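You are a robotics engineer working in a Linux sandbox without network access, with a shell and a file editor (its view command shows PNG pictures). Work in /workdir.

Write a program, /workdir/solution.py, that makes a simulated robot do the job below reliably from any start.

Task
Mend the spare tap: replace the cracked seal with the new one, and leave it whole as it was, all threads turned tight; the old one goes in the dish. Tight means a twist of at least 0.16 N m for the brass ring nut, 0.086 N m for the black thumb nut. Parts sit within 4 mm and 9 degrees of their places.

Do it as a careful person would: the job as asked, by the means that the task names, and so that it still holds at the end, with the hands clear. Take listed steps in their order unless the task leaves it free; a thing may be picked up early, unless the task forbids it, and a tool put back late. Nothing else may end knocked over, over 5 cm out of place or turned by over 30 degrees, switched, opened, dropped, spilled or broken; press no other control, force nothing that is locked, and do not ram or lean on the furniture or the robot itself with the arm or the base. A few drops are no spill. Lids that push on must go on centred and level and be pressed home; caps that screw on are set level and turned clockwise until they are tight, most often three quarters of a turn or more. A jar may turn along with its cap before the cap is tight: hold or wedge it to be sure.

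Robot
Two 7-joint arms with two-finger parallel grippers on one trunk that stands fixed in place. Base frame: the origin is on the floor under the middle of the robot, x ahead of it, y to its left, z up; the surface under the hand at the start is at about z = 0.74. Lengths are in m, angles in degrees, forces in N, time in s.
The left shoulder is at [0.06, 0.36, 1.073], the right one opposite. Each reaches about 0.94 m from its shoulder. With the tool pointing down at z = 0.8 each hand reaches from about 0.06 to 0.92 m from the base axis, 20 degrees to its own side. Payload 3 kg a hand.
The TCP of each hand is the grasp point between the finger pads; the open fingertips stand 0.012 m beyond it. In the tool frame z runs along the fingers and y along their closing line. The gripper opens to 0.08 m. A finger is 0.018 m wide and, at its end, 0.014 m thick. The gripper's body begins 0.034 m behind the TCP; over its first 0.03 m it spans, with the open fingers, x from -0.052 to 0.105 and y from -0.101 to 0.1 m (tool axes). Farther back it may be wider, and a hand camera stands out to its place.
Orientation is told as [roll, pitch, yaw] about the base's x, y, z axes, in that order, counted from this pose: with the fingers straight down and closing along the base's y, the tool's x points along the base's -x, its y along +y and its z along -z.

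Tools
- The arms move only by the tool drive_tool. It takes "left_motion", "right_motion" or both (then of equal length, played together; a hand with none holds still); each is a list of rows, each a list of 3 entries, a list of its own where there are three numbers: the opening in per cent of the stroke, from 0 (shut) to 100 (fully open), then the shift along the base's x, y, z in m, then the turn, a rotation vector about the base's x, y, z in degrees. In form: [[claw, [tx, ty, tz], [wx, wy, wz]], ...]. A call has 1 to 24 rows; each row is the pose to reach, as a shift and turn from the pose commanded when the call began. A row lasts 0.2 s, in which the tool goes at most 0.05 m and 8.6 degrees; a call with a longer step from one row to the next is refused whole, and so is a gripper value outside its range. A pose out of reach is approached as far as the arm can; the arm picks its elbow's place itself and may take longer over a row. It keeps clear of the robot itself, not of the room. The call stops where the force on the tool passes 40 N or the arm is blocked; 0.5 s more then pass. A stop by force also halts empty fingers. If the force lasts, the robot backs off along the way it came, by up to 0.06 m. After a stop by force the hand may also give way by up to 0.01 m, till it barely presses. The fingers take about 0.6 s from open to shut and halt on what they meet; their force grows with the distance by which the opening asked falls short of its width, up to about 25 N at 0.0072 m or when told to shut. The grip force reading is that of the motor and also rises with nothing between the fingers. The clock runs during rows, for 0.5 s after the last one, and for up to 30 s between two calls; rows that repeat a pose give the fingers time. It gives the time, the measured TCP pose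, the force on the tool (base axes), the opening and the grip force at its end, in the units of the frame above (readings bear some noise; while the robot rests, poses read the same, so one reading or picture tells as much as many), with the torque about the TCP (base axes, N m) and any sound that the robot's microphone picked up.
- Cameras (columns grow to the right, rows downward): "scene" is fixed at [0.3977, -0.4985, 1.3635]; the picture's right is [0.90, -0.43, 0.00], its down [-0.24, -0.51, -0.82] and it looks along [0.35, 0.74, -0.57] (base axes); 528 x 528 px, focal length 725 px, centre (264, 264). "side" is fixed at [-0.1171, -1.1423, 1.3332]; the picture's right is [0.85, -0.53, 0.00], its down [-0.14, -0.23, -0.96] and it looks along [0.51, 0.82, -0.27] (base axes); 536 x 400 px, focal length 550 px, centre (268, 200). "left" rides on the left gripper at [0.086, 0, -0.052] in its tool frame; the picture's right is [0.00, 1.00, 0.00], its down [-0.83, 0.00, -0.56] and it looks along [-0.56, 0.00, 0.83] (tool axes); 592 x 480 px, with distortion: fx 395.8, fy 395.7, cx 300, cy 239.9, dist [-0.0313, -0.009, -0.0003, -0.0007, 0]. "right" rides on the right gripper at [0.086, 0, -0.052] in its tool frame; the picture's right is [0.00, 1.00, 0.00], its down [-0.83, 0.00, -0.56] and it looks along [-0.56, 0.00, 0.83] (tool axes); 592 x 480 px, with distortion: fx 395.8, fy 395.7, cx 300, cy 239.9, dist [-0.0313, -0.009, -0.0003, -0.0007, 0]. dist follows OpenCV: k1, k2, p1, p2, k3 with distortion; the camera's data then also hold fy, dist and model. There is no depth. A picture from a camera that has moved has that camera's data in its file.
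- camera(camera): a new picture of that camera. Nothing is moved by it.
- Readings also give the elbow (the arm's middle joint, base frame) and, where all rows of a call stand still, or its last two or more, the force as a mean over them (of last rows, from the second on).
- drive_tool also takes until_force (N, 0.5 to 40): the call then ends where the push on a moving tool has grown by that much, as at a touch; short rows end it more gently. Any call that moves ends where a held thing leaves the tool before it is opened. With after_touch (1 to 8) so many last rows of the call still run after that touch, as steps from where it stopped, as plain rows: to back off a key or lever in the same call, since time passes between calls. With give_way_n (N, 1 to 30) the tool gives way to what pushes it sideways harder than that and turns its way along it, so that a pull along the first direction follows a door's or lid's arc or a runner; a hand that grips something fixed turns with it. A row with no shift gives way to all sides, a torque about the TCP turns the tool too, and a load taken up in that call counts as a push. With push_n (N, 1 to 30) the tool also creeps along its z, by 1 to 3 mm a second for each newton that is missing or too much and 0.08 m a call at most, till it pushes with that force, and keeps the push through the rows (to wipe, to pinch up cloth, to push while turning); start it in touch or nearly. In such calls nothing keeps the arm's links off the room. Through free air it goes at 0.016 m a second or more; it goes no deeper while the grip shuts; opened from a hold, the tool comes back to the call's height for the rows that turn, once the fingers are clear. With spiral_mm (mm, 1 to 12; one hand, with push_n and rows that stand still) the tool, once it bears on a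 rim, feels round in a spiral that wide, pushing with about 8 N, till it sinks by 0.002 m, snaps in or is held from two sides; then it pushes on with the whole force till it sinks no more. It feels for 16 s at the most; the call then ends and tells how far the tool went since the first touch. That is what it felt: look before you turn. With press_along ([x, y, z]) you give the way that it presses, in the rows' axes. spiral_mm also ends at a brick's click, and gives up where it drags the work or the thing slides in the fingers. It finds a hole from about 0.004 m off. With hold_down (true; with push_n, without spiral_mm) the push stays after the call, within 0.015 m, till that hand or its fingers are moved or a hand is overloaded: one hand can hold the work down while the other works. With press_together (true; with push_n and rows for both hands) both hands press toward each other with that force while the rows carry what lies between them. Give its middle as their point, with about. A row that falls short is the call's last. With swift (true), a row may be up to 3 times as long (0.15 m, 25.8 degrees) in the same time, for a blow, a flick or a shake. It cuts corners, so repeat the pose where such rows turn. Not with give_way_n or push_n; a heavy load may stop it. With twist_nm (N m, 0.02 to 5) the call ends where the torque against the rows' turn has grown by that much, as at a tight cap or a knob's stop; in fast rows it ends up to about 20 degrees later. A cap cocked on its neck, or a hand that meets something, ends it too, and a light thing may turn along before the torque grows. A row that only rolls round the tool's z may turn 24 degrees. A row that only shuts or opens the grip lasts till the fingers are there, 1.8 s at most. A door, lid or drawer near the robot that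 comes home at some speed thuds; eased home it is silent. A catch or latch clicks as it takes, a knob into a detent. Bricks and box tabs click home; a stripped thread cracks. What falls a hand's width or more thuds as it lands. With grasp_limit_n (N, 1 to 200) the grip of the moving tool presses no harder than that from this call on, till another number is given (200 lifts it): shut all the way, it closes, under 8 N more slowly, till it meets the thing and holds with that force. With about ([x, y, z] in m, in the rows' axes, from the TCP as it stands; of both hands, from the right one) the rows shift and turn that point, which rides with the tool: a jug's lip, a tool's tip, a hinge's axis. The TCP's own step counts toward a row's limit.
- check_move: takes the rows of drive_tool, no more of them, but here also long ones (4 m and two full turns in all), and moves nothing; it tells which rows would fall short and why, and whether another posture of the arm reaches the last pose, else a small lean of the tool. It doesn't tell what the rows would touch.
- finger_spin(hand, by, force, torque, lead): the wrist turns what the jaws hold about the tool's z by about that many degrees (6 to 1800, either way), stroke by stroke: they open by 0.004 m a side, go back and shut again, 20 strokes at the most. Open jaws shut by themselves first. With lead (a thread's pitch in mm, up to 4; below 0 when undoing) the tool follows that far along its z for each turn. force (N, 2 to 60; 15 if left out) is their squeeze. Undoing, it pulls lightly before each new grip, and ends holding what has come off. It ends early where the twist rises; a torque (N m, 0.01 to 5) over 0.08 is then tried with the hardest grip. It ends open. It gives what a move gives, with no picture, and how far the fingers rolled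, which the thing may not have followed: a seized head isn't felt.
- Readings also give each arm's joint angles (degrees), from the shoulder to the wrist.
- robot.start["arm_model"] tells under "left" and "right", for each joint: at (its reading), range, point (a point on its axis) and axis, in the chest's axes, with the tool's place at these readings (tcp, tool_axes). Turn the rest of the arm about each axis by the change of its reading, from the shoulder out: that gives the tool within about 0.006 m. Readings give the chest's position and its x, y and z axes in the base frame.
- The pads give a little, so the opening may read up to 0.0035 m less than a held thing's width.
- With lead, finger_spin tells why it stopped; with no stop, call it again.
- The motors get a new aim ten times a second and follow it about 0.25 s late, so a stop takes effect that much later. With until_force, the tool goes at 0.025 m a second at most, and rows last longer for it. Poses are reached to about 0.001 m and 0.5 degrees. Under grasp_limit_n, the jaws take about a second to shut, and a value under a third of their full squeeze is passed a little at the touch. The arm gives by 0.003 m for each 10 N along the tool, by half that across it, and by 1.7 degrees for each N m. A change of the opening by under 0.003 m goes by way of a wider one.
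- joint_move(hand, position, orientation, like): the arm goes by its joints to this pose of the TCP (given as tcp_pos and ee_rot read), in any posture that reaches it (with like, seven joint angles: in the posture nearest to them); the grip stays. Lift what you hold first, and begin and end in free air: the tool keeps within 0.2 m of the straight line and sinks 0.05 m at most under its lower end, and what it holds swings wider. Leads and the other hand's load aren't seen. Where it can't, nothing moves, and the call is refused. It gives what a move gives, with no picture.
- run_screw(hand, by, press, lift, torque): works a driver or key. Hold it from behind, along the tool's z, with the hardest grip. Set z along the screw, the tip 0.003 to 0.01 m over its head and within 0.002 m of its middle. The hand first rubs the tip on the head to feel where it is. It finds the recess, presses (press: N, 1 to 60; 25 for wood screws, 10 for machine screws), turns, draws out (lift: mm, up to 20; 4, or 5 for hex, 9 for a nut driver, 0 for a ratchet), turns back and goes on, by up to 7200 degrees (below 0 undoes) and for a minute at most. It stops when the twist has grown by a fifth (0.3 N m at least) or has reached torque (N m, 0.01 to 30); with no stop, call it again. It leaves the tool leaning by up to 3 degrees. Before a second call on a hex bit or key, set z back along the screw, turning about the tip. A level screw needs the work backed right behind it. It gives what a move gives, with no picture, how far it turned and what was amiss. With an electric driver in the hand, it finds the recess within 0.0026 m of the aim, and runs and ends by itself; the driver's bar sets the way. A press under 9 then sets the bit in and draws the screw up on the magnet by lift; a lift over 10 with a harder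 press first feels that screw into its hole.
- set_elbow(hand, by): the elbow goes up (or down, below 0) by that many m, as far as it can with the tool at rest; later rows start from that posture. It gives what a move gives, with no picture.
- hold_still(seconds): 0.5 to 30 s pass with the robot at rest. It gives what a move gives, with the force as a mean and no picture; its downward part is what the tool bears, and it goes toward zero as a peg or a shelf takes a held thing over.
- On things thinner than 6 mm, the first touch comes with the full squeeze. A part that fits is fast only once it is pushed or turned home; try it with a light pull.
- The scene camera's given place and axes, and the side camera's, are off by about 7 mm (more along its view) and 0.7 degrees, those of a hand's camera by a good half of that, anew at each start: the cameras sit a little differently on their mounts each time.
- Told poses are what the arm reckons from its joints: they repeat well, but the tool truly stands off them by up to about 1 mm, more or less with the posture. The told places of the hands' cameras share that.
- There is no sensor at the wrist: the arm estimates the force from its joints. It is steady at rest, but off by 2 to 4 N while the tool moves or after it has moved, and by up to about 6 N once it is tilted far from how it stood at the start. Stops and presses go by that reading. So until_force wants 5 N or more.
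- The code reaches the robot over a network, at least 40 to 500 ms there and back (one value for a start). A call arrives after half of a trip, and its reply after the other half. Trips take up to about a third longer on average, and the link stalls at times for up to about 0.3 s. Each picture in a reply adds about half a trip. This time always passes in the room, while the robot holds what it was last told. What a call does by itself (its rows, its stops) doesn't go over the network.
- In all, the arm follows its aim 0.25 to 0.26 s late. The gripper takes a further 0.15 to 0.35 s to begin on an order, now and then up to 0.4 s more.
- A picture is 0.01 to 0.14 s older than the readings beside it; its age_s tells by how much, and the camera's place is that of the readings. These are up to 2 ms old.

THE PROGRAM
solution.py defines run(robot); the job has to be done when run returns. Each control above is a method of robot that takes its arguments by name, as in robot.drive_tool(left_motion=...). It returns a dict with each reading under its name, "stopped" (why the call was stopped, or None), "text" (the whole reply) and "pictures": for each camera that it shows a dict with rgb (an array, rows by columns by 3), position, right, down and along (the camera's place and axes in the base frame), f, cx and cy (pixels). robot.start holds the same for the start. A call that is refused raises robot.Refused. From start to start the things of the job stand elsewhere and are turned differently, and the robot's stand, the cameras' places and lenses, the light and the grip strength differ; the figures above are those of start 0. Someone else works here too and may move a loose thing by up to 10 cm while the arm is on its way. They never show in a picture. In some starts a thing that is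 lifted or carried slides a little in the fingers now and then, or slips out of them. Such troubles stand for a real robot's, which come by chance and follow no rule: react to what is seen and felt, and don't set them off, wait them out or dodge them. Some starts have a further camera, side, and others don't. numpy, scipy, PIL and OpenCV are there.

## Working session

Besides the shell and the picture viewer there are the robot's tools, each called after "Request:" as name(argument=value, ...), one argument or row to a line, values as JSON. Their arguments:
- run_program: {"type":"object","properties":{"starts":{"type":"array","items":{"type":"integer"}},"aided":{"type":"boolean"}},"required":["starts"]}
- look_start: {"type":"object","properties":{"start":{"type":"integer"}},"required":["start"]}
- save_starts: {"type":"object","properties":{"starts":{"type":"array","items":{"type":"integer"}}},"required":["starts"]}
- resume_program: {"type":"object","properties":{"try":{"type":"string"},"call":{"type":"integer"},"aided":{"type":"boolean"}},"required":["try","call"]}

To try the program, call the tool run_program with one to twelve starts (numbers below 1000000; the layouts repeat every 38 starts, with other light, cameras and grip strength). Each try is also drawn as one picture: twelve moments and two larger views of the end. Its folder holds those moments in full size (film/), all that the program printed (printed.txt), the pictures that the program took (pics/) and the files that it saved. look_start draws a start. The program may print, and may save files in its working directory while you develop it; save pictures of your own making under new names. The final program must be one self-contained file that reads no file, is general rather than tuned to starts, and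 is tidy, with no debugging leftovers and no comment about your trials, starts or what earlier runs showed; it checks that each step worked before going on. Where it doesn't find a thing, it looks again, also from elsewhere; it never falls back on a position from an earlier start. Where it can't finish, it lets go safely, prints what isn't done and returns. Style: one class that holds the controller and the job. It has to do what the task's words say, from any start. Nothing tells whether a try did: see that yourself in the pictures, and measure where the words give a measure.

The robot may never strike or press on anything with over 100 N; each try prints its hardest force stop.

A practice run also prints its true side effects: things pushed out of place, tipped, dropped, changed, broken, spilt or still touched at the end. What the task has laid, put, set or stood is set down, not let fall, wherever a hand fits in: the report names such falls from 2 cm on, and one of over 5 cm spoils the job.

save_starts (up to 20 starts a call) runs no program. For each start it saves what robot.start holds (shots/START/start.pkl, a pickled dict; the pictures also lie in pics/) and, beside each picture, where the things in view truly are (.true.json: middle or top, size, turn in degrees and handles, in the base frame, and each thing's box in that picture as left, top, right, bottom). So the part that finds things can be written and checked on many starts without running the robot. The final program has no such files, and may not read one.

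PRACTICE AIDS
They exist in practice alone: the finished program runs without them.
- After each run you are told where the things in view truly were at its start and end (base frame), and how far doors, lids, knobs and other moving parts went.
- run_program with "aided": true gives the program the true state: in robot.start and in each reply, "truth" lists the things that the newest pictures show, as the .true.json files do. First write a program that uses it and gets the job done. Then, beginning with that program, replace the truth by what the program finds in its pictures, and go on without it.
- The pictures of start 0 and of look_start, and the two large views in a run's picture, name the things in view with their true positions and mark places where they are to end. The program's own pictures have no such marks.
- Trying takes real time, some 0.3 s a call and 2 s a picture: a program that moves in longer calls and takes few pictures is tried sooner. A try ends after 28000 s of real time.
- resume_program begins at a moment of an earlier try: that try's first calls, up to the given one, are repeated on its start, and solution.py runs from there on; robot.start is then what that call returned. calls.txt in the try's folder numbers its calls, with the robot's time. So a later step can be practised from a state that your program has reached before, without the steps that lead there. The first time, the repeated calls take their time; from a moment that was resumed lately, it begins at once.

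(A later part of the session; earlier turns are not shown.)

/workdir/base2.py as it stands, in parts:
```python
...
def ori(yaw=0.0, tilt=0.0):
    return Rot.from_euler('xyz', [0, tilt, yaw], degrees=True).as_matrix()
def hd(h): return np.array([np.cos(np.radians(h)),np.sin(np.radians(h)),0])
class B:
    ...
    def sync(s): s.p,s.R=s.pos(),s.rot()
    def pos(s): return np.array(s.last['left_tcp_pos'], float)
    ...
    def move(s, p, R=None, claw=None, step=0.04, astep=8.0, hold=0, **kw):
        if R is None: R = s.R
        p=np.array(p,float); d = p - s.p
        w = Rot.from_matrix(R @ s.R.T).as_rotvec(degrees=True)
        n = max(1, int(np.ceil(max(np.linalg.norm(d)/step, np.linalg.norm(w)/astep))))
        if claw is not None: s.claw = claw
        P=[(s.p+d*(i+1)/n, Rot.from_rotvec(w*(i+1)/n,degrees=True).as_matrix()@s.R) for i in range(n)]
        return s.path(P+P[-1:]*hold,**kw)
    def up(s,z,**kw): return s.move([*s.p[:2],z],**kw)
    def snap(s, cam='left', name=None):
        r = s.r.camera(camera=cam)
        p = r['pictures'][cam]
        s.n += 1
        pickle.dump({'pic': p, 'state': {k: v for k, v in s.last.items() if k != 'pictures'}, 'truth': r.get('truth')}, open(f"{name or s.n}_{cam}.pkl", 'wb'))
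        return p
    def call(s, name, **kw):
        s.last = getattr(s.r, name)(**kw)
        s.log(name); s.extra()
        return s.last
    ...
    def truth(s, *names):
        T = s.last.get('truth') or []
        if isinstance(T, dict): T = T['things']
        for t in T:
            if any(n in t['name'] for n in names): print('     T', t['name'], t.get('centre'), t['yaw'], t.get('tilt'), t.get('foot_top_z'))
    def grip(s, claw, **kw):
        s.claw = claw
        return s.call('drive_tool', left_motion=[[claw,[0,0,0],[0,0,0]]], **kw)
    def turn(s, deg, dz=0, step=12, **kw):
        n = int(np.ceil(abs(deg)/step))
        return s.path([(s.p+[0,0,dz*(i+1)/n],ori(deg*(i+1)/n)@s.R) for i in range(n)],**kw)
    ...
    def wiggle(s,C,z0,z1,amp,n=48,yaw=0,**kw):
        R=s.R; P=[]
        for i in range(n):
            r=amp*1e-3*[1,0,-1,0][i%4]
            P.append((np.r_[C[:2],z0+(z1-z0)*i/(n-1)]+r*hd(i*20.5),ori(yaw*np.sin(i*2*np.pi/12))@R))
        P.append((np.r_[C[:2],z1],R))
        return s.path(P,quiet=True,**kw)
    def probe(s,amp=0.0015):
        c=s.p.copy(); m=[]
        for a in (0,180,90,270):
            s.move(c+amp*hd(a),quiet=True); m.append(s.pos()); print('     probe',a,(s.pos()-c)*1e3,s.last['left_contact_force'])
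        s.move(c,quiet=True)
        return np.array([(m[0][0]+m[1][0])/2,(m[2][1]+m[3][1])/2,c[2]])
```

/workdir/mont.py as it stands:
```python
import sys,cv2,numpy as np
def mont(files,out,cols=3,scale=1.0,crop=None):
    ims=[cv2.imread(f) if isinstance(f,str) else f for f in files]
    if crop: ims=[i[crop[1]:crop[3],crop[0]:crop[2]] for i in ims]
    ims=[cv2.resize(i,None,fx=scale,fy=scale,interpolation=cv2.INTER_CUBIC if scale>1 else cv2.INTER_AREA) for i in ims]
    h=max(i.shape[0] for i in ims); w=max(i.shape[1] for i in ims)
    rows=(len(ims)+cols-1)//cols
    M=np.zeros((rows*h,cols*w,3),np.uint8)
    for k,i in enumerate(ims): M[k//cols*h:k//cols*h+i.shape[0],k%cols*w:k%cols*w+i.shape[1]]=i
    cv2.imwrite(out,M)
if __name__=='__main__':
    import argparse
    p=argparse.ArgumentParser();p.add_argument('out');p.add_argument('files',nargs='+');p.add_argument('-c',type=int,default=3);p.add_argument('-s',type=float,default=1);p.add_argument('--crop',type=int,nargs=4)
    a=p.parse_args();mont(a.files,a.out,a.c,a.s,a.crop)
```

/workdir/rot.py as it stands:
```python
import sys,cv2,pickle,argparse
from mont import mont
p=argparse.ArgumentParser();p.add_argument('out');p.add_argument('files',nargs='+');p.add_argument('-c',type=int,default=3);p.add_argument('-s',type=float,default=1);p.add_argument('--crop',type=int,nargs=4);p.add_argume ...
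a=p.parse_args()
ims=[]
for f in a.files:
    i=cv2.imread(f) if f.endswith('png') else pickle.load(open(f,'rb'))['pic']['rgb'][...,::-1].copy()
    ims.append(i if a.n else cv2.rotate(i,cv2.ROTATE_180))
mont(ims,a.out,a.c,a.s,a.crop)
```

```bash
cd /workdir; cat runs/017_start1/printed.txt | cut -c1-200
```

```text
[478.4] move: p=[0.6801, 0.1164, 0.9502] r=[0.0, -20.3, -0.1] F=[0.5, 0.0, 3.9] T=[0.1, -0.03, 0.06] w=0.0801 gf=0.0 q=[56.0, 25.6, -34.8, 114.8, 12.8, 25.6, 15.5] stop=None
[481.4] move: p=[0.7637, 0.0689, 0.9496] r=[-0.2, 0.0, -59.9] F=[-0.2, 1.3, 2.0] T=[-0.03, -0.23, 0.05] w=0.0801 gf=0.1 q=[32.2, 48.1, -15.5, 65.2, 12.5, 68.3, -42.9] stop=None
[484.6] move: p=[0.7638, 0.0697, 0.9195] r=[-0.2, 0.2, -124.7] F=[1.1, -0.1, 1.5] T=[0.09, -0.09, 0.03] w=0.0399 gf=0.1 q=[24.7, 48.9, -3.5, 66.9, 2.7, 64.5, -103.4] stop=None
[486.9] move: p=[0.7642, 0.0699, 0.8117] r=[-0.2, 0.2, -124.7] F=[-0.3, -0.1, 2.6] T=[0.18, -0.2, 0.15] w=0.0399 gf=0.1 q=[25.2, 58.1, -4.2, 66.7, 4.1, 55.4, -104.0] stop=None
[488.3] drive_tool: p=[0.7642, 0.07, 0.8116] r=[-0.2, 0.2, -124.7] F=[-0.3, 0.0, 2.6] T=[0.18, -0.29, 0.1] w=0.0168 gf=22.4 q=[25.3, 58.1, -4.3, 66.8, 4.1, 55.4, -104.0] stop=None
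     T swivel spout [0.759, 0.063, 0.814] -125.0 1 [0.778, 0.85]
[489.4] move: p=[0.7642, 0.07, 0.8149] r=[-0.2, 0.2, -124.7] F=[-0.2, 0.1, 0.0] T=[-0.12, -0.1, 0.05] w=0.0168 gf=21.9 q=[25.2, 57.7, -4.2, 66.9, 4.1, 55.6, -104.0] stop=None
     T swivel spout [0.759, 0.063, 0.817] -125.0 1 [0.781, 0.853]
     probe 0 [ 0.95 -0.25 -0.8 ] [-1.5, 1.2, 0.3]
     probe 180 [-0.35  0.25 -0.2 ] [3.4, 1.5, 0.2]
     probe 90 [-0.45  0.45 -0.7 ] [1.9, -0.8, 0.7]
     probe 270 [ 0.25 -0.35 -1.4 ] [0.6, 3.0, 1.2]
centre [  0.3    0.05 816.  ]
[496.0] move: p=[0.7636, 0.0695, 0.85] r=[-0.1, 0.2, -124.9] F=[0.0, -0.4, -0.1] T=[-0.04, -0.11, -0.02] w=0.0168 gf=21.9 q=[25.1, 54.2, -3.9, 68.0, 3.5, 58.0, -104.0] stop=None
     T swivel spout [0.758, 0.063, 0.852] -125.0 1 [0.816, 0.888]
     probe 0 [ 0.55 -0.35  0.1 ] [-1.3, 0.5, 0.3]
     probe 180 [-0.75 -0.25 -0.6 ] [3.6, 1.2, -0.2]
     probe 90 [-0.35  0.45  0.2 ] [1.3, -0.3, 1.0]
     probe 270 [-0.05 -0.95 -0.3 ] [1.0, 2.7, 0.1]
centre [ -0.1   -0.25 850.  ]
[504.1] move: p=[0.7637, 0.07, 0.9195] r=[-0.1, 0.2, -124.9] F=[-0.1, 1.1, 0.7] T=[-0.05, -0.12, -0.08] w=0.0168 gf=22.5 q=[24.7, 48.7, -3.5, 67.1, 2.7, 64.3, -103.7] stop=None
     T swivel spout [0.758, 0.063, 0.922] -125.0 1 [0.886, 0.958]
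off [0. 0. 0.] amp 0 after wiggle [ -0.15  -0.45 853.7 ] [-0.3, 0.5, 0.5] None
     T swivel spout [0.758, 0.063, 0.856] -125.0 1 [0.82, 0.892]
      down [ -0.05  -0.25 829.9 ] [0.4, 1.0, 1.4] False
     T swivel spout [0.759, 0.063, 0.832] -125.0 1 [0.796, 0.868]
     T swivel spout [0.759, 0.063, 0.865] -125.0 1 [0.829, 0.901]
off [0. 0. 0.] amp 1.2 after wiggle [  0.15  -0.15 854.  ] [1.0, 0.2, 0.6] None
     T swivel spout [0.759, 0.063, 0.856] -125.0 1 [0.82, 0.892]
      down [ -0.55  -0.05 829.7 ] [1.1, 0.5, 0.7] False
     T swivel spout [0.758, 0.063, 0.832] -125.0 1 [0.796, 0.868]
     T swivel spout [0.758, 0.063, 0.865] -125.0 1 [0.829, 0.901]
off [-0.46 -0.66  0.  ] amp 1.5 after wiggle [ -0.55  -1.25 854.  ] [0.0, 1.4, -0.1] None
     T swivel spout [0.758, 0.062, 0.856] -125.0 1 [0.819, 0.893]
      down [ -0.45  -0.35 829.8 ] [3.5, 1.4, 0.9] False
     T swivel spout [0.758, 0.063, 0.832] -125.0 1 [0.795, 0.869]
     T swivel spout [0.758, 0.062, 0.865] -125.0 1 [0.829, 0.902]
off [ 0.66 -0.46  0.  ] amp 1.5 after wiggle [  0.75  -0.75 854.4 ] [0.0, 0.6, 1.8] None
     T swivel spout [0.759, 0.062, 0.856] -125.0 2 [0.819, 0.893]
      down [  0.55  -0.45 830.1 ] [1.0, 1.1, 0.1] False
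     T swivel spout [0.759, 0.063, 0.832] -125.0 2 [0.795, 0.869]
     T swivel spout [0.759, 0.062, 0.865] -125.0 2 [0.828, 0.902]
off [0.46 0.66 0.  ] amp 1.5 after wiggle [  0.25   0.15 853.3 ] [0.6, -1.3, 1.3] None
     T swivel spout [0.759, 0.063, 0.855] -125.0 2 [0.818, 0.892]
      down [  0.15   0.15 830.  ] [0.8, -0.5, 1.0] False
     T swivel spout [0.759, 0.063, 0.832] -125.0 2 [0.795, 0.869]
     T swivel spout [0.759, 0.063, 0.865] -125.0 2 [0.828, 0.902]
off [-0.66  0.46  0.  ] amp 1.5 after wiggle [ -0.35  -0.15 853.7 ] [1.1, -0.5, 0.3] None
     T swivel spout [0.758, 0.063, 0.856] -125.0 2 [0.819, 0.893]
      down [ -0.75  -0.05 829.1 ] [1.4, -0.2, 0.4] False
     T swivel spout [0.758, 0.063, 0.831] -125.0 2 [0.794, 0.868]
     T swivel spout [0.758, 0.063, 0.865] -125.0 2 [0.828, 0.902]
off [-0.8  -1.15  0.  ] amp 1.5 after wiggle [ -0.85  -1.25 853.7 ] [0.4, 0.4, 0.3] None
     T swivel spout [0.758, 0.062, 0.856] -125.0 2 [0.818, 0.893]
      down [ -0.15  -0.55 829.8 ] [3.3, 2.8, 1.4] False
     T swivel spout [0.758, 0.062, 0.832] -125.0 2 [0.794, 0.87]
     T swivel spout [0.757, 0.061, 0.864] -125.0 2 [0.827, 0.902]
off [ 1.15 -0.8   0.  ] amp 1.5 after wiggle [  0.85  -1.55 854.1 ] [-0.7, -0.9, 1.7] None
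     T swivel spout [0.759, 0.062, 0.856] -125.0 2 [0.818, 0.894]
      down [ -0.05  -0.85 829.8 ] [-0.5, 0.6, 0.3] False
     T swivel spout [0.759, 0.062, 0.832] -125.0 3 [0.792, 0.871]
     T swivel spout [0.76, 0.062, 0.864] -125.0 3 [0.825, 0.903]
off [0.8  1.15 0.  ] amp 1.5 after wiggle [  0.35   0.05 854.7 ] [-0.2, -1.3, 1.6] None
     T swivel spout [0.759, 0.063, 0.856] -125.0 3 [0.817, 0.896]
      down [ -0.15  -0.35 853.4 ] [-0.5, -4.2, 0.8] True
     T swivel spout [0.758, 0.062, 0.854] -124.0 7 [0.809, 0.9]
     T swivel spout [0.758, 0.062, 0.863] -124.0 7 [0.818, 0.909]
off [-1.15  0.8   0.  ] amp 1.5 after wiggle [ -1.25  -0.05 853.4 ] [0.7, -1.8, 1.0] None
     T swivel spout [0.757, 0.063, 0.855] -124.0 7 [0.809, 0.9]
      down [ -1.55  -1.25 851.8 ] [0.0, -1.6, 0.9] True
     T swivel spout [0.757, 0.061, 0.853] -124.0 8 [0.806, 0.899]
     T swivel spout [0.757, 0.063, 0.864] -124.0 8 [0.817, 0.91]
```

```bash
cd /workdir; cat > e15.py <<'EOF'
def run(robot):
    b = B(robot)
    A=np.array([0.7957,0.1151,0]); R=ori(0)
    b.move(A+[0,0,0.93],ori(-70),claw=85); b.move(A+[0,0,0.93],R)
    def pick(P,z,op,name):
        P=np.array([*P,0]); b.move(P+[0,0,0.93],R,claw=op); b.up(0.83); b.snap(); b.up(z,step=0.02); b.grip(0); b.snap(); b.truth(name); b.up(0.92); b.move(A+[0,0,0.92]); b.snap(); b.truth(name)
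    pick((0.8,0.38),0.7535,85,'dome')
    for off in (0,1.5,2.5):
        C=A+hd(45)*off*1e-3
        b.move(C+[0,0,0.87],step=0.01); b.up(0.845,step=0.003,until_force=6); b.truth('dome'); b.probe(); b.up(0.87)
    b.move(A+[0,0,0.87]);b.up(0.845,step=0.003,until_force=6);b.grip(80); b.up(0.92); b.snap(); b.truth('dome')
    pick((0.72,0.38),0.753,55,'handle')
    for off,yaw in ((0,0),(0.8,3),(0,8),(1.5,0)):
        C=A+hd(45)*off*1e-3
        b.move(C+[0,0,0.892],ori(yaw),step=0.01); b.up(0.86,step=0.003,until_force=6); b.truth('handle')
        if b.pos()[2]>0.868:
            b.move(C+[0,0,b.pos()[2]+0.001]); z=b.p[2]; b.wiggle(C,z,z-0.004,1.5,yaw=6); b.truth('handle'); b.up(0.86,step=0.003,until_force=6); b.truth('handle')
        else: b.probe()
        b.up(0.892,step=0.005)
    b.move(A+[0,0,0.892],R); b.up(0.86,step=0.003,until_force=6); b.grip(55); b.up(0.92); b.snap(); b.truth('handle')
    pick((0.619,0.13),0.754,50,'thumb')
    b.up(0.895); b.snap(); b.up(0.875,step=0.002,until_force=5); b.truth('thumb'); b.snap()
    b.turn(-90); b.truth('thumb')
    for i in range(4):
        r=b.call('finger_spin',hand='left',by=900,lead=0.8,torque=0.13,force=12); b.truth('thumb','handle')
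        if r['stopped']: break
    b.sync(); b.claw=50; b.up(0.92); b.snap(); b.truth('thumb','handle')
EOF
cat base2.py e15.py > solution.py
```

```text
(no output)
```

Request:
resume_program(
  try="runs/014_start1",
  call=133,
  aided=true,
)

```text
start 1: the program ran to its end; ended at 848 s after 103 calls; force stops 2, the hardest at 48 N; side effects: none; picture: runs/018_start1/film.png
truly, at the start (base frame, m): new seal middle [0.685, 0.039, 0.744], turned -109.0 degrees; swivel spout middle [0.759, 0.063, 0.814], turned -125.0 degrees; chrome handle middle [0.761, 0.115, 0.858], turned -90.0 degrees; brass ring nut middle [0.795, 0.115, 0.832], turned -90.0 degrees; chrome dome middle [0.795, 0.115, 0.845], turned -90.0 degrees; black thumb nut middle [0.795, 0.115, 0.871], turned -90.0 degrees; cracked seal middle [0.795, 0.115, 0.775], turned -90.0 degrees; dish inside top [0.705, 0.261, 0.744], turned -68.0 degrees; short siphon middle [0.76, -0.17, 0.827], turned -90.0 degrees; air valve middle [0.64, -0.19, 0.756], turned -90.0 degrees; wooden valve holder middle [0.64, -0.19, 0.748], turned -90.0 degrees; pump chamber middle [0.725, -0.27, 0.764], turned -90.0 degrees; neck gasket middle [0.635, -0.285, 0.747], turned -90.0 degrees; wooden siphon holder middle [0.76, -0.17, 0.77], turned -90.0 degrees; dish middle [0.705, 0.261, 0.751], turned -68.0 degrees; small pump flask middle [0.76, -0.423, 0.817], turned -90.0 degrees
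truly, at the end (base frame, m): new seal middle [0.685, 0.039, 0.744], turned -109.0 degrees; swivel spout middle [0.759, 0.063, 0.814], turned -125.0 degrees; chrome handle middle [0.761, 0.115, 0.856], turned -90.0 degrees; brass ring nut middle [0.795, 0.115, 0.832], turned 5.0 degrees; chrome dome middle [0.795, 0.115, 0.846], turned -90.0 degrees; black thumb nut middle [0.567, 0.092, 0.747], turned -77.0 degrees; cracked seal middle [0.795, 0.115, 0.775], turned -90.0 degrees; dish inside top [0.705, 0.261, 0.744], turned -68.0 degrees; tap leaflet middle [0.95, 0.245, 0.883], turned -93.0 degrees; short siphon middle [0.76, -0.17, 0.827], turned -90.0 degrees; dish middle [0.705, 0.261, 0.751], turned -68.0 degrees; air valve middle [0.64, -0.19, 0.756], turned -90.0 degrees; wooden valve holder middle [0.64, -0.19, 0.748], turned -90.0 degrees; neck gasket middle [0.635, -0.285, 0.747], turned -90.0 degrees; pump chamber middle [0.725, -0.27, 0.764], turned -90.0 degrees; wooden siphon holder middle [0.76, -0.17, 0.77], turned -90.0 degrees
8, 39.7, 1.6, 112.7, -1.5, 27.8, 23.4] stop=None
[816.7] drive_tool: p=[0.6175, 0.1294, 0.7538] r=[-0.2, 0.3, 0.0] F=[-0.4, -0.8, 2.6] T=[0.28, 0.01, 0.27] w=0.0201 gf=22.2 q=[20.8, 39.7, 1.6, 112.8, -1.6, 27.7, 23.3] stop=None
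    >> ['stops so far: 1, the hardest at 40 N']
     T black thumb nut [0.619, 0.129, 0.747] -108.0 0 [0.74, 0.754]
[818.6] move: p=[0.6173, 0.1295, 0.9203] r=[-0.2, 0.3, 0.0] F=[0.2, -0.5, 0.3] T=[0.17, -0.18, 0.03] w=0.0199 gf=22.2 q=[20.2, 20.2, 2.3, 114.9, -0.7, 45.2, 22.9] stop=None
[820.3] move: p=[0.7943, 0.1145, 0.9202] r=[-0.2, 0.3, 0.0] F=[0.6, -0.6, 2.2] T=[0.13, -0.05, 0.07] w=0.0199 gf=22.4 q=[17.6, 52.6, 1.3, 60.0, -0.8, 67.6, 18.8] stop=None
     T black thumb nut [0.797, 0.114, 0.913] -108.0 0 [0.906, 0.92]
[821.4] move: p=[0.7942, 0.1146, 0.895] r=[-0.2, 0.3, 0.0] F=[0.8, 0.5, 1.5] T=[-0.01, -0.19, 0.04] w=0.0199 gf=21.6 q=[17.7, 54.1, 1.3, 61.2, -0.9, 64.9, 18.8] stop=None
[823.9] move: p=[0.7942, 0.1145, 0.886] r=[-0.2, 0.3, 0.0] F=[0.4, -0.1, 2.6] T=[0.13, -0.11, 0.1] w=0.0199 gf=22.2 q=[17.7, 54.8, 1.3, 61.3, -0.9, 64.2, 18.8] stop=stopped in row 8 (left hand): the force on the tool changed by as much as was asked; the commanded pose now lies on the row's line, as far along as the tool got
     T black thumb nut [0.796, 0.114, 0.879] -108.0 0 [0.872, 0.886]
[826.4] move: p=[0.7942, 0.1143, 0.8866] r=[-0.1, 0.4, -90.2] F=[-0.1, -0.7, 5.7] T=[0.2, -0.07, 0.14] w=0.0199 gf=22.0 q=[9.5, 55.9, 15.4, 60.9, -14.3, 65.1, -65.8] stop=None
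     T black thumb nut [0.793, 0.111, 0.879] 162.0 0 [0.872, 0.887]
[847.0] finger_spin: p=[0.7962, 0.1146, 0.8834] r=[0.2, 0.1, -40.3] F=[-0.5, 0.6, 1.4] T=[0.13, -0.25, -0.04] w=0.0044 gf=10.6 q=[14.7, 55.5, 6.3, 60.6, -6.1, 64.2, -19.3] stop=the grip shut on nothing
    >> ['heard: thud', 'stops so far: 1, the hardest at 40 N', 'fingers rolled: 130.0', 'strokes: 2', 'stopped: the grip shut on nothing']
     T chrome handle [0.761, 0.115, 0.856] -90.0 7 [0.844, 0.867]
     T black thumb nut [0.567, 0.092, 0.747] -77.0 0 [0.74, 0.754]
[848.0] move: p=[0.7951, 0.1163, 0.883] r=[-0.1, 0.9, -40.3] F=[1.0, 0.1, 0.3] T=[0.06, -0.08, 0.28] w=0.024 gf=0.0 q=[14.7, 55.6, 6.3, 60.2, -6.1, 65.3, -19.4] stop=stopped in row 1 (left hand): the force on the tool passed its limit at 48 N (the readings are from after the stop); the commanded pose is now the measured one
     T chrome handle [0.761, 0.115, 0.856] -90.0 7 [0.844, 0.867]
     T black thumb nut [0.567, 0.092, 0.747] -77.0 0 [0.74, 0.754]
```

```bash
cd /workdir; cat runs/018_start1/printed.txt | sed 's/ q=\[[^]]*\]//; s/ T=\[[^]]*\]//' | cut -c1-190
```

```text
[667.1] move: p=[0.7951, 0.1138, 0.9299] r=[-0.4, -0.3, -70.0] F=[1.3, -0.4, 3.0] w=0.0678 gf=0.0 stop=None
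[669.6] move: p=[0.7951, 0.1151, 0.93] r=[-0.3, -0.1, -0.1] F=[2.1, 0.6, 1.8] w=0.0678 gf=0.2 stop=None
[671.7] move: p=[0.7989, 0.3791, 0.9303] r=[-0.4, -0.1, -0.2] F=[0.2, -0.3, 1.4] w=0.0678 gf=0.0 stop=None
[673.1] move: p=[0.7992, 0.3794, 0.8298] r=[-0.3, -0.1, -0.1] F=[0.5, -0.1, 2.0] w=0.0678 gf=0.0 stop=None
[674.8] move: p=[0.7996, 0.3795, 0.7539] r=[-0.2, -0.1, -0.1] F=[1.8, 0.9, 2.2] w=0.0678 gf=0.0 stop=None
[676.3] drive_tool: p=[0.7993, 0.3795, 0.7535] r=[-0.1, -0.1, -0.1] F=[1.6, 0.8, 2.4] w=0.0462 gf=21.9 stop=None
     T chrome dome [0.8, 0.379, 0.747] -90.0 0 [0.74, 0.753]
[678.4] move: p=[0.7988, 0.3796, 0.9202] r=[-0.1, -0.1, -0.1] F=[0.7, -0.1, 1.5] w=0.0462 gf=21.8 stop=None
[680.6] move: p=[0.7949, 0.1148, 0.9196] r=[-0.2, -0.1, -0.1] F=[-0.7, 2.1, 3.1] w=0.0462 gf=21.9 stop=None
     T chrome dome [0.795, 0.115, 0.913] -90.0 0 [0.906, 0.919]
[682.8] move: p=[0.795, 0.1146, 0.8696] r=[-0.1, -0.1, -0.1] F=[0.7, 0.8, 1.5] w=0.0462 gf=22.1 stop=None
[684.9] move: p=[0.7954, 0.1146, 0.8579] r=[-0.2, -0.1, -0.1] F=[0.1, -0.7, 2.2] w=0.0462 gf=22.0 stop=stopped in row 7 (left hand): the force on the tool changed by as much as was asked; th
     T chrome dome [0.796, 0.114, 0.851] -90.0 1 [0.844, 0.858]
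     probe 0 [ 0.4 -0.2 -0.1] [-1.5, -0.2, 3.6]
     probe 180 [-1.8 -0.5  0.5] [1.6, 0.2, 2.6]
     probe 90 [-0.8  0.8  0. ] [0.9, 0.2, 2.2]
     probe 270 [-0.5 -1.3  0.8] [0.1, 1.7, 3.3]
[690.0] move: p=[0.7948, 0.1147, 0.8689] r=[-0.1, 0.0, -0.1] F=[0.6, 0.0, 1.3] w=0.0462 gf=22.1 stop=None
[690.8] move: p=[0.7961, 0.1153, 0.8698] r=[-0.2, -0.1, -0.1] F=[0.6, -0.4, 2.3] w=0.0462 gf=22.3 stop=None
[693.1] move: p=[0.796, 0.1152, 0.8554] r=[-0.1, -0.1, -0.1] F=[-0.9, 0.9, 2.8] w=0.0462 gf=22.5 stop=stopped in row 8 (left hand): the force on the tool changed by as much as was asked; the
     T chrome dome [0.797, 0.115, 0.849] -90.0 11 [0.838, 0.859]
     probe 0 [-0.36 -0.96  0.1 ] [-5.2, 0.7, 4.0]
     probe 180 [-1.66 -0.16  0.3 ] [2.8, -0.9, 1.6]
     probe 90 [-1.26 -0.06  0.3 ] [-1.4, -2.0, 2.8]
     probe 270 [-0.76 -1.26  0.3 ] [-0.7, 1.8, 3.0]
[698.4] move: p=[0.7963, 0.1159, 0.8696] r=[-0.1, -0.1, -0.1] F=[1.5, -0.9, 1.1] w=0.0462 gf=21.9 stop=None
[699.2] move: p=[0.7975, 0.1163, 0.8701] r=[-0.2, -0.1, -0.1] F=[1.6, -0.1, 1.3] w=0.0462 gf=21.6 stop=None
[701.4] move: p=[0.7969, 0.1155, 0.8565] r=[-0.2, -0.1, -0.1] F=[-0.3, -0.2, 2.4] w=0.0462 gf=22.0 stop=stopped in row 7 (left hand): the force on the tool changed by as much as was asked; t
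     T chrome dome [0.798, 0.115, 0.85] -90.0 11 [0.839, 0.86]
     probe 0 [-0.37 -1.17  0.2 ] [-1.4, -2.4, 2.8]
     probe 180 [-1.97 -0.77  0.7 ] [0.6, -2.4, 1.8]
     probe 90 [-1.47 -0.67  0.6 ] [-0.9, -4.8, 2.0]
     probe 270 [-0.37 -1.97  0.  ] [0.2, 0.6, 2.1]
[708.0] move: p=[0.7972, 0.1169, 0.8699] r=[-0.1, -0.1, -0.1] F=[0.6, -0.4, 2.5] w=0.0462 gf=22.0 stop=None
[708.8] move: p=[0.795, 0.1146, 0.8697] r=[-0.1, -0.1, -0.1] F=[1.2, 0.2, 2.0] w=0.0462 gf=21.7 stop=None
[711.1] move: p=[0.7955, 0.1148, 0.8549] r=[-0.1, -0.1, -0.1] F=[0.6, -0.5, 2.1] w=0.0462 gf=21.6 stop=stopped in row 8 (left hand): the force on the tool changed by as much as was asked; th
[712.3] drive_tool: p=[0.7955, 0.1147, 0.855] r=[-0.1, -0.1, -0.1] F=[0.9, -1.0, 2.6] w=0.0643 gf=0.0 stop=None
[713.5] move: p=[0.7949, 0.1142, 0.9208] r=[-0.1, -0.1, -0.1] F=[0.0, 0.7, 2.7] w=0.0643 gf=0.0 stop=None
     T chrome dome [0.795, 0.115, 0.846] -91.0 0 [0.84, 0.852]
[715.8] move: p=[0.7192, 0.3793, 0.9308] r=[-0.3, -0.2, -0.2] F=[0.5, 0.5, 1.7] w=0.0442 gf=0.1 stop=None
[717.1] move: p=[0.7198, 0.3796, 0.8314] r=[-0.1, -0.1, -0.1] F=[0.9, -0.3, 2.9] w=0.0442 gf=0.2 stop=None
[719.1] move: p=[0.7189, 0.3794, 0.7536] r=[0.0, 0.3, 0.0] F=[-1.4, -0.5, 5.0] w=0.0442 gf=0.1 stop=stopped in row 4 (left hand): the force on the tool passed its limit at 40 N (the readings
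[721.0] drive_tool: p=[0.7189, 0.3794, 0.7537] r=[0.0, 0.2, 0.0] F=[1.0, -0.7, 1.6] w=0.0272 gf=21.8 stop=None
    >> ['stops so far: 1, the hardest at 40 N']
     T chrome handle [0.686, 0.379, 0.746] -90.0 0 [0.74, 0.752]
[722.9] move: p=[0.7184, 0.3794, 0.9199] r=[0.0, 0.3, -0.1] F=[0.2, 0.1, 1.9] w=0.0272 gf=22.0 stop=None
[725.0] move: p=[0.7941, 0.1151, 0.9203] r=[0.1, 0.2, 0.0] F=[0.9, -0.4, 2.7] w=0.0272 gf=21.8 stop=None
     T chrome handle [0.761, 0.115, 0.913] -90.0 0 [0.907, 0.919]
[726.4] move: p=[0.7946, 0.1149, 0.8919] r=[-0.1, 0.2, -0.1] F=[0.2, 0.4, 2.9] w=0.0272 gf=21.8 stop=None
[728.6] move: p=[0.7942, 0.1149, 0.8752] r=[0.0, 0.3, -0.1] F=[-0.6, 0.4, 2.1] w=0.0272 gf=22.1 stop=stopped in row 8 (left hand): the force on the tool changed by as much as was asked; the 
     T chrome handle [0.762, 0.115, 0.867] -90.0 0 [0.861, 0.873]
[729.5] move: p=[0.7945, 0.1149, 0.8761] r=[0.0, 0.2, 0.0] F=[-0.4, 0.3, 0.4] w=0.0272 gf=22.2 stop=None
     T chrome handle [0.761, 0.115, 0.864] -90.0 0 [0.858, 0.87]
[743.0] move: p=[0.794, 0.1147, 0.8657] r=[-0.1, 0.2, -0.2] F=[1.0, 0.2, 3.0] w=0.0272 gf=21.6 stop=stopped in row 5 (left hand): the force on the tool changed by as much as was asked; the c
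     T chrome handle [0.761, 0.115, 0.858] -90.0 0 [0.852, 0.864]
[744.8] move: p=[0.794, 0.1147, 0.8917] r=[-0.1, 0.1, -0.2] F=[0.6, -0.9, 2.6] w=0.0272 gf=21.9 stop=None
[745.7] move: p=[0.7948, 0.1147, 0.8918] r=[-0.1, 0.0, 2.5] F=[1.2, -0.2, 2.1] w=0.0272 gf=22.2 stop=None
[747.8] move: p=[0.795, 0.1147, 0.8759] r=[-0.1, 0.1, 3.0] F=[1.2, -0.7, 3.4] w=0.0272 gf=21.9 stop=stopped in row 7 (left hand): the force on the tool changed by as much as was asked; the c
     T chrome handle [0.762, 0.113, 0.868] -87.0 0 [0.862, 0.874]
[748.7] move: p=[0.7947, 0.1157, 0.8769] r=[-0.1, 0.0, 3.0] F=[1.4, -0.8, 2.7] w=0.0272 gf=22.2 stop=None
     T chrome handle [0.761, 0.113, 0.865] -87.0 0 [0.859, 0.871]
[762.3] move: p=[0.7939, 0.1149, 0.8658] r=[0.0, 0.4, 2.9] F=[-4.0, 2.4, 4.1] w=0.0272 gf=21.8 stop=stopped in row 5 (left hand): the force on the tool changed by as much as was asked; the c
     T chrome handle [0.761, 0.113, 0.858] -87.0 0 [0.852, 0.864]
[764.2] move: p=[0.7953, 0.1157, 0.8916] r=[0.0, 0.4, 2.9] F=[1.1, 0.5, 0.6] w=0.0272 gf=22.2 stop=None
[765.0] move: p=[0.7947, 0.1146, 0.8923] r=[0.0, 0.3, 7.7] F=[1.1, 0.6, -0.2] w=0.0272 gf=21.9 stop=None
[767.1] move: p=[0.7945, 0.1144, 0.8758] r=[0.0, 0.3, 7.6] F=[0.2, 0.4, 1.7] w=0.0272 gf=22.1 stop=stopped in row 7 (left hand): the force on the tool changed by as much as was asked; the co
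     T chrome handle [0.762, 0.11, 0.868] -82.0 0 [0.862, 0.874]
[767.9] move: p=[0.7946, 0.1142, 0.8765] r=[0.0, 0.3, 7.6] F=[0.9, 0.3, 0.4] w=0.0272 gf=22.1 stop=None
     T chrome handle [0.761, 0.113, 0.865] -87.0 0 [0.859, 0.871]
[781.5] move: p=[0.7946, 0.115, 0.8659] r=[0.1, 0.2, 8.0] F=[0.9, -1.7, 2.7] w=0.0274 gf=22.2 stop=stopped in row 5 (left hand): the force on the tool changed by as much as was asked; the co
     T chrome handle [0.761, 0.113, 0.858] -87.0 0 [0.852, 0.864]
[783.4] move: p=[0.7945, 0.115, 0.8917] r=[0.1, 0.2, 8.0] F=[0.9, -1.3, -0.5] w=0.0274 gf=22.0 stop=None
[784.5] move: p=[0.7959, 0.1158, 0.8926] r=[-0.2, 0.1, 0.1] F=[1.6, 1.8, 2.5] w=0.0274 gf=21.9 stop=None
[786.8] move: p=[0.7954, 0.1159, 0.8762] r=[-0.1, 0.1, 0.1] F=[0.1, 0.6, 2.7] w=0.0274 gf=22.5 stop=stopped in row 8 (left hand): the force on the tool changed by as much as was asked; the c
     T chrome handle [0.762, 0.118, 0.868] -94.0 0 [0.862, 0.874]
[787.6] move: p=[0.7958, 0.1158, 0.8768] r=[-0.2, 0.1, 0.1] F=[0.7, 0.8, 2.2] w=0.0274 gf=21.8 stop=None
     T chrome handle [0.761, 0.116, 0.865] -91.0 0 [0.858, 0.871]
[801.2] move: p=[0.7952, 0.1155, 0.8659] r=[-0.2, 0.2, 0.0] F=[-0.4, -0.2, 1.0] w=0.0272 gf=21.7 stop=stopped in row 5 (left hand): the force on the tool changed by as much as was asked; the
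     T chrome handle [0.761, 0.116, 0.858] -91.0 0 [0.852, 0.864]
[803.0] move: p=[0.7952, 0.1156, 0.892] r=[-0.2, 0.2, 0.0] F=[2.9, -0.4, 0.2] w=0.0272 gf=22.0 stop=None
[803.9] move: p=[0.7948, 0.1143, 0.8915] r=[-0.2, 0.2, 0.0] F=[2.3, 0.0, 0.7] w=0.0272 gf=21.8 stop=None
[806.8] move: p=[0.7948, 0.1149, 0.8659] r=[-0.2, 0.2, 0.0] F=[1.9, 0.8, 1.1] w=0.0272 gf=21.9 stop=stopped in row 11 (left hand): the force on the tool changed by as much as was asked; the 
[808.1] drive_tool: p=[0.7948, 0.1149, 0.8659] r=[-0.2, 0.2, 0.0] F=[1.7, 0.5, 1.1] w=0.0442 gf=0.1 stop=None
    >> ['stops so far: 1, the hardest at 40 N']
[809.1] move: p=[0.7945, 0.1149, 0.9189] r=[-0.2, 0.2, 0.0] F=[0.3, 0.9, 3.2] w=0.0442 gf=0.0 stop=None
     T chrome handle [0.761, 0.115, 0.856] -90.0 7 [0.844, 0.867]
[811.8] move: p=[0.6189, 0.1298, 0.9297] r=[-0.2, 0.2, 0.0] F=[0.3, -0.5, 1.8] w=0.0401 gf=0.0 stop=None
[813.8] move: p=[0.6174, 0.1296, 0.8297] r=[-0.2, 0.2, 0.0] F=[1.8, -2.1, 2.8] w=0.0401 gf=0.1 stop=None
[815.5] move: p=[0.6176, 0.1293, 0.7539] r=[-0.2, 0.3, 0.0] F=[-0.4, -1.1, 2.7] w=0.0401 gf=0.1 stop=None
[816.7] drive_tool: p=[0.6175, 0.1294, 0.7538] r=[-0.2, 0.3, 0.0] F=[-0.4, -0.8, 2.6] w=0.0201 gf=22.2 stop=None
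    >> ['stops so far: 1, the hardest at 40 N']
     T black thumb nut [0.619, 0.129, 0.747] -108.0 0 [0.74, 0.754]
[818.6] move: p=[0.6173, 0.1295, 0.9203] r=[-0.2, 0.3, 0.0] F=[0.2, -0.5, 0.3] w=0.0199 gf=22.2 stop=None
[820.3] move: p=[0.7943, 0.1145, 0.9202] r=[-0.2, 0.3, 0.0] F=[0.6, -0.6, 2.2] w=0.0199 gf=22.4 stop=None
     T black thumb nut [0.797, 0.114, 0.913] -108.0 0 [0.906, 0.92]
[821.4] move: p=[0.7942, 0.1146, 0.895] r=[-0.2, 0.3, 0.0] F=[0.8, 0.5, 1.5] w=0.0199 gf=21.6 stop=None
[823.9] move: p=[0.7942, 0.1145, 0.886] r=[-0.2, 0.3, 0.0] F=[0.4, -0.1, 2.6] w=0.0199 gf=22.2 stop=stopped in row 8 (left hand): the force on the tool changed by as much as was asked; the c
     T black thumb nut [0.796, 0.114, 0.879] -108.0 0 [0.872, 0.886]
[826.4] move: p=[0.7942, 0.1143, 0.8866] r=[-0.1, 0.4, -90.2] F=[-0.1, -0.7, 5.7] w=0.0199 gf=22.0 stop=None
     T black thumb nut [0.793, 0.111, 0.879] 162.0 0 [0.872, 0.887]
[847.0] finger_spin: p=[0.7962, 0.1146, 0.8834] r=[0.2, 0.1, -40.3] F=[-0.5, 0.6, 1.4] w=0.0044 gf=10.6 stop=the grip shut on nothing
    >> ['heard: thud', 'stops so far: 1, the hardest at 40 N', 'fingers rolled: 130.0', 'strokes: 2', 'stopped: the grip shut on nothing']
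     T chrome handle [0.761, 0.115, 0.856] -90.0 7 [0.844, 0.867]
     T black thumb nut [0.567, 0.092, 0.747] -77.0 0 [0.74, 0.754]
[848.0] move: p=[0.7951, 0.1163, 0.883] r=[-0.1, 0.9, -40.3] F=[1.0, 0.1, 0.3] w=0.024 gf=0.0 stop=stopped in row 1 (left hand): the force on the tool passed its limit at 48 N (the readings 
     T chrome handle [0.761, 0.115, 0.856] -90.0 7 [0.844, 0.867]
     T black thumb nut [0.567, 0.092, 0.747] -77.0 0 [0.74, 0.754]
```

```bash
cd /workdir; grep -n ' 713\.\| 712\.\| 809\.\| 811\.\| 680\.\| 808\.' runs/018_start1/calls.txt; python3 rot.py v/a.png runs/018_start1/{1,2,3,4,5,6,7,8,9,10,11,13}_left.pkl -c 4 -s 0.8
```

```text
143:143 680.6 s drive_tool
144:144 680.7 s camera
171:171 712.3 s drive_tool
172:172 713.5 s drive_tool
173:173 713.7 s camera
217:217 808.1 s drive_tool
218:218 809.1 s drive_tool
219:219 809.3 s camera
220:220 811.8 s drive_tool
```

View /workdir/v/a.png

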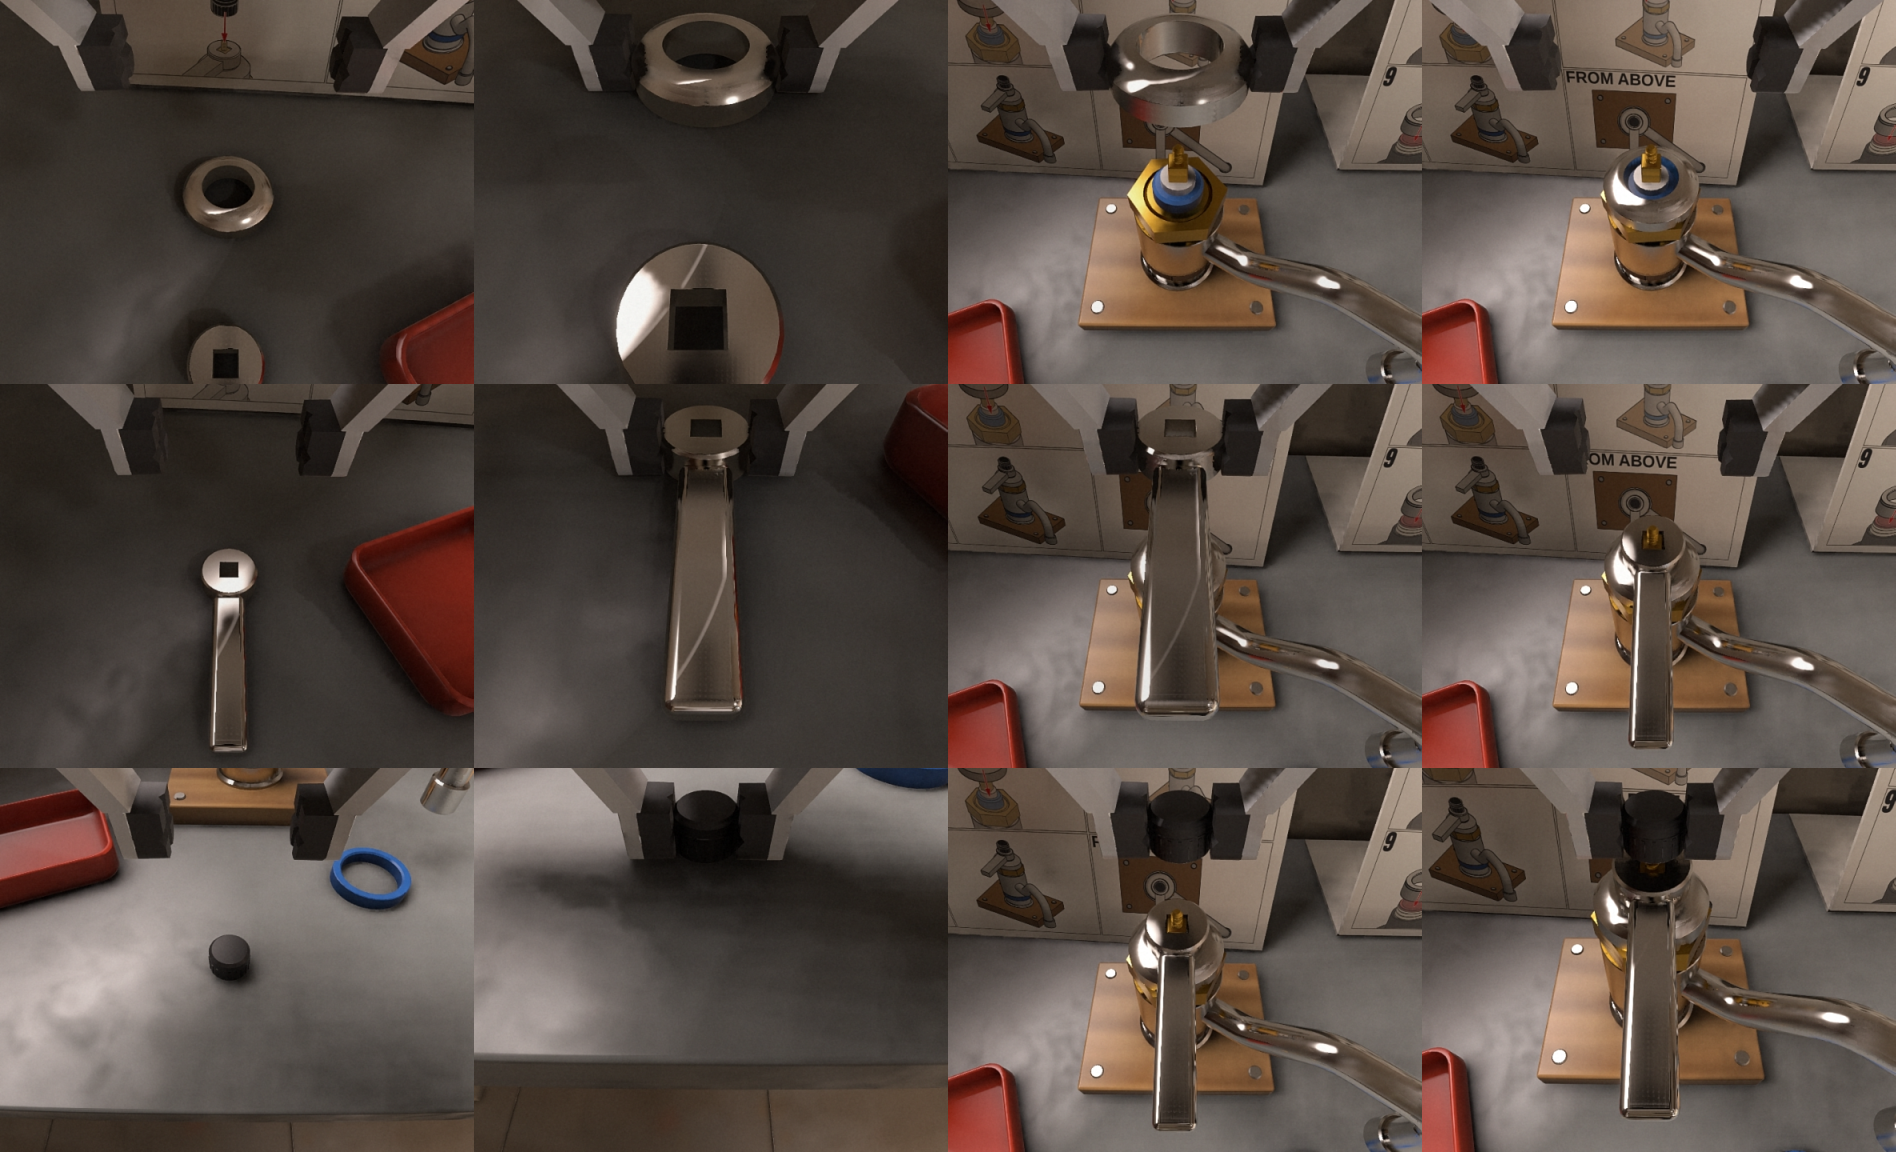

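```bash
cd /workdir; cat > e16.py <<'EOF'
def run(robot):
    b = B(robot)
    A=np.array([0.7953,0.1149,0]); R=ori(0)
    def pick(P,z,op,name,two=False):
        P=np.array([*P,0]); b.move(P+[0,0,0.93],R,claw=op)
        if two:
            b.move(P+[0,0,0.78],ori(-90)); b.up(z,step=0.005,until_force=6); b.grip(0); P[:2]=b.pos()[:2]; b.truth(name); b.grip(op); b.move(P+[0,0,z+0.002],R)
        else: b.up(0.77)
        b.up(z,step=0.005,until_force=6); b.grip(0); b.truth(name); b.up(0.92); b.move(A+[0,0,0.92]); b.truth(name)
    b.move(A+[0,0,0.864],R,step=0.01); b.wiggle(A,0.862,0.856,1.2,n=24); b.truth('dome'); b.up(0.845,step=0.003,until_force=6); b.truth('dome')
    for i in range(5):
        b.up(b.p[2]-0.001,hold=1); b.truth('dome')
    b.up(b.p[2]+0.005); b.truth('dome')
    b.grip(80); b.up(0.92); b.snap(); b.truth('dome')
    pick((0.72,0.38),0.754,55,'handle')
    b.up(0.879,step=0.01); b.wiggle(A,0.878,0.872,1.2,n=36,yaw=5); b.truth('handle'); b.up(0.86,step=0.003,until_force=6); b.truth('handle','dome')
    for i in range(3):
        b.up(b.p[2]-0.001,hold=1); b.truth('handle')
    b.up(b.p[2]+0.003); b.grip(55); b.up(0.92); b.truth('handle','dome')
    pick((0.619,0.13),0.754,50,'thumb',True)
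    for off in (0,0.7,1.4,2.0):
        C=A+hd(45)*off*1e-3
        b.move(C+[0,0,0.892],step=0.01); b.up(0.875,step=0.002,until_force=5); b.truth('thumb')
        b.probe(0.002)
        if off>0:
            b.wiggle(C,0.887,0.883,2,n=48);  b.truth('thumb'); b.up(0.875,step=0.002,until_force=5); b.truth('thumb'); b.probe(0.002)
        b.up(0.892)
    b.move(A+[0,0,0.892],step=0.01); b.up(0.875,step=0.002,until_force=5); b.truth('thumb')
    b.turn(-180,dz=-0.0005); b.truth('thumb'); z=b.p[2]; b.up(z+0.003,hold=2);b.truth('thumb'); b.up(z)
    for i in range(4):
        r=b.call('finger_spin',hand='left',by=900,lead=1.0,torque=0.13,force=12); b.truth('thumb','handle')
        if r['stopped']: break
    b.sync(); b.grip(50); b.up(0.92); b.snap(); b.truth('thumb','handle','dome')
EOF
cat base2.py e16.py > solution.py
```

```text
(no output)
```

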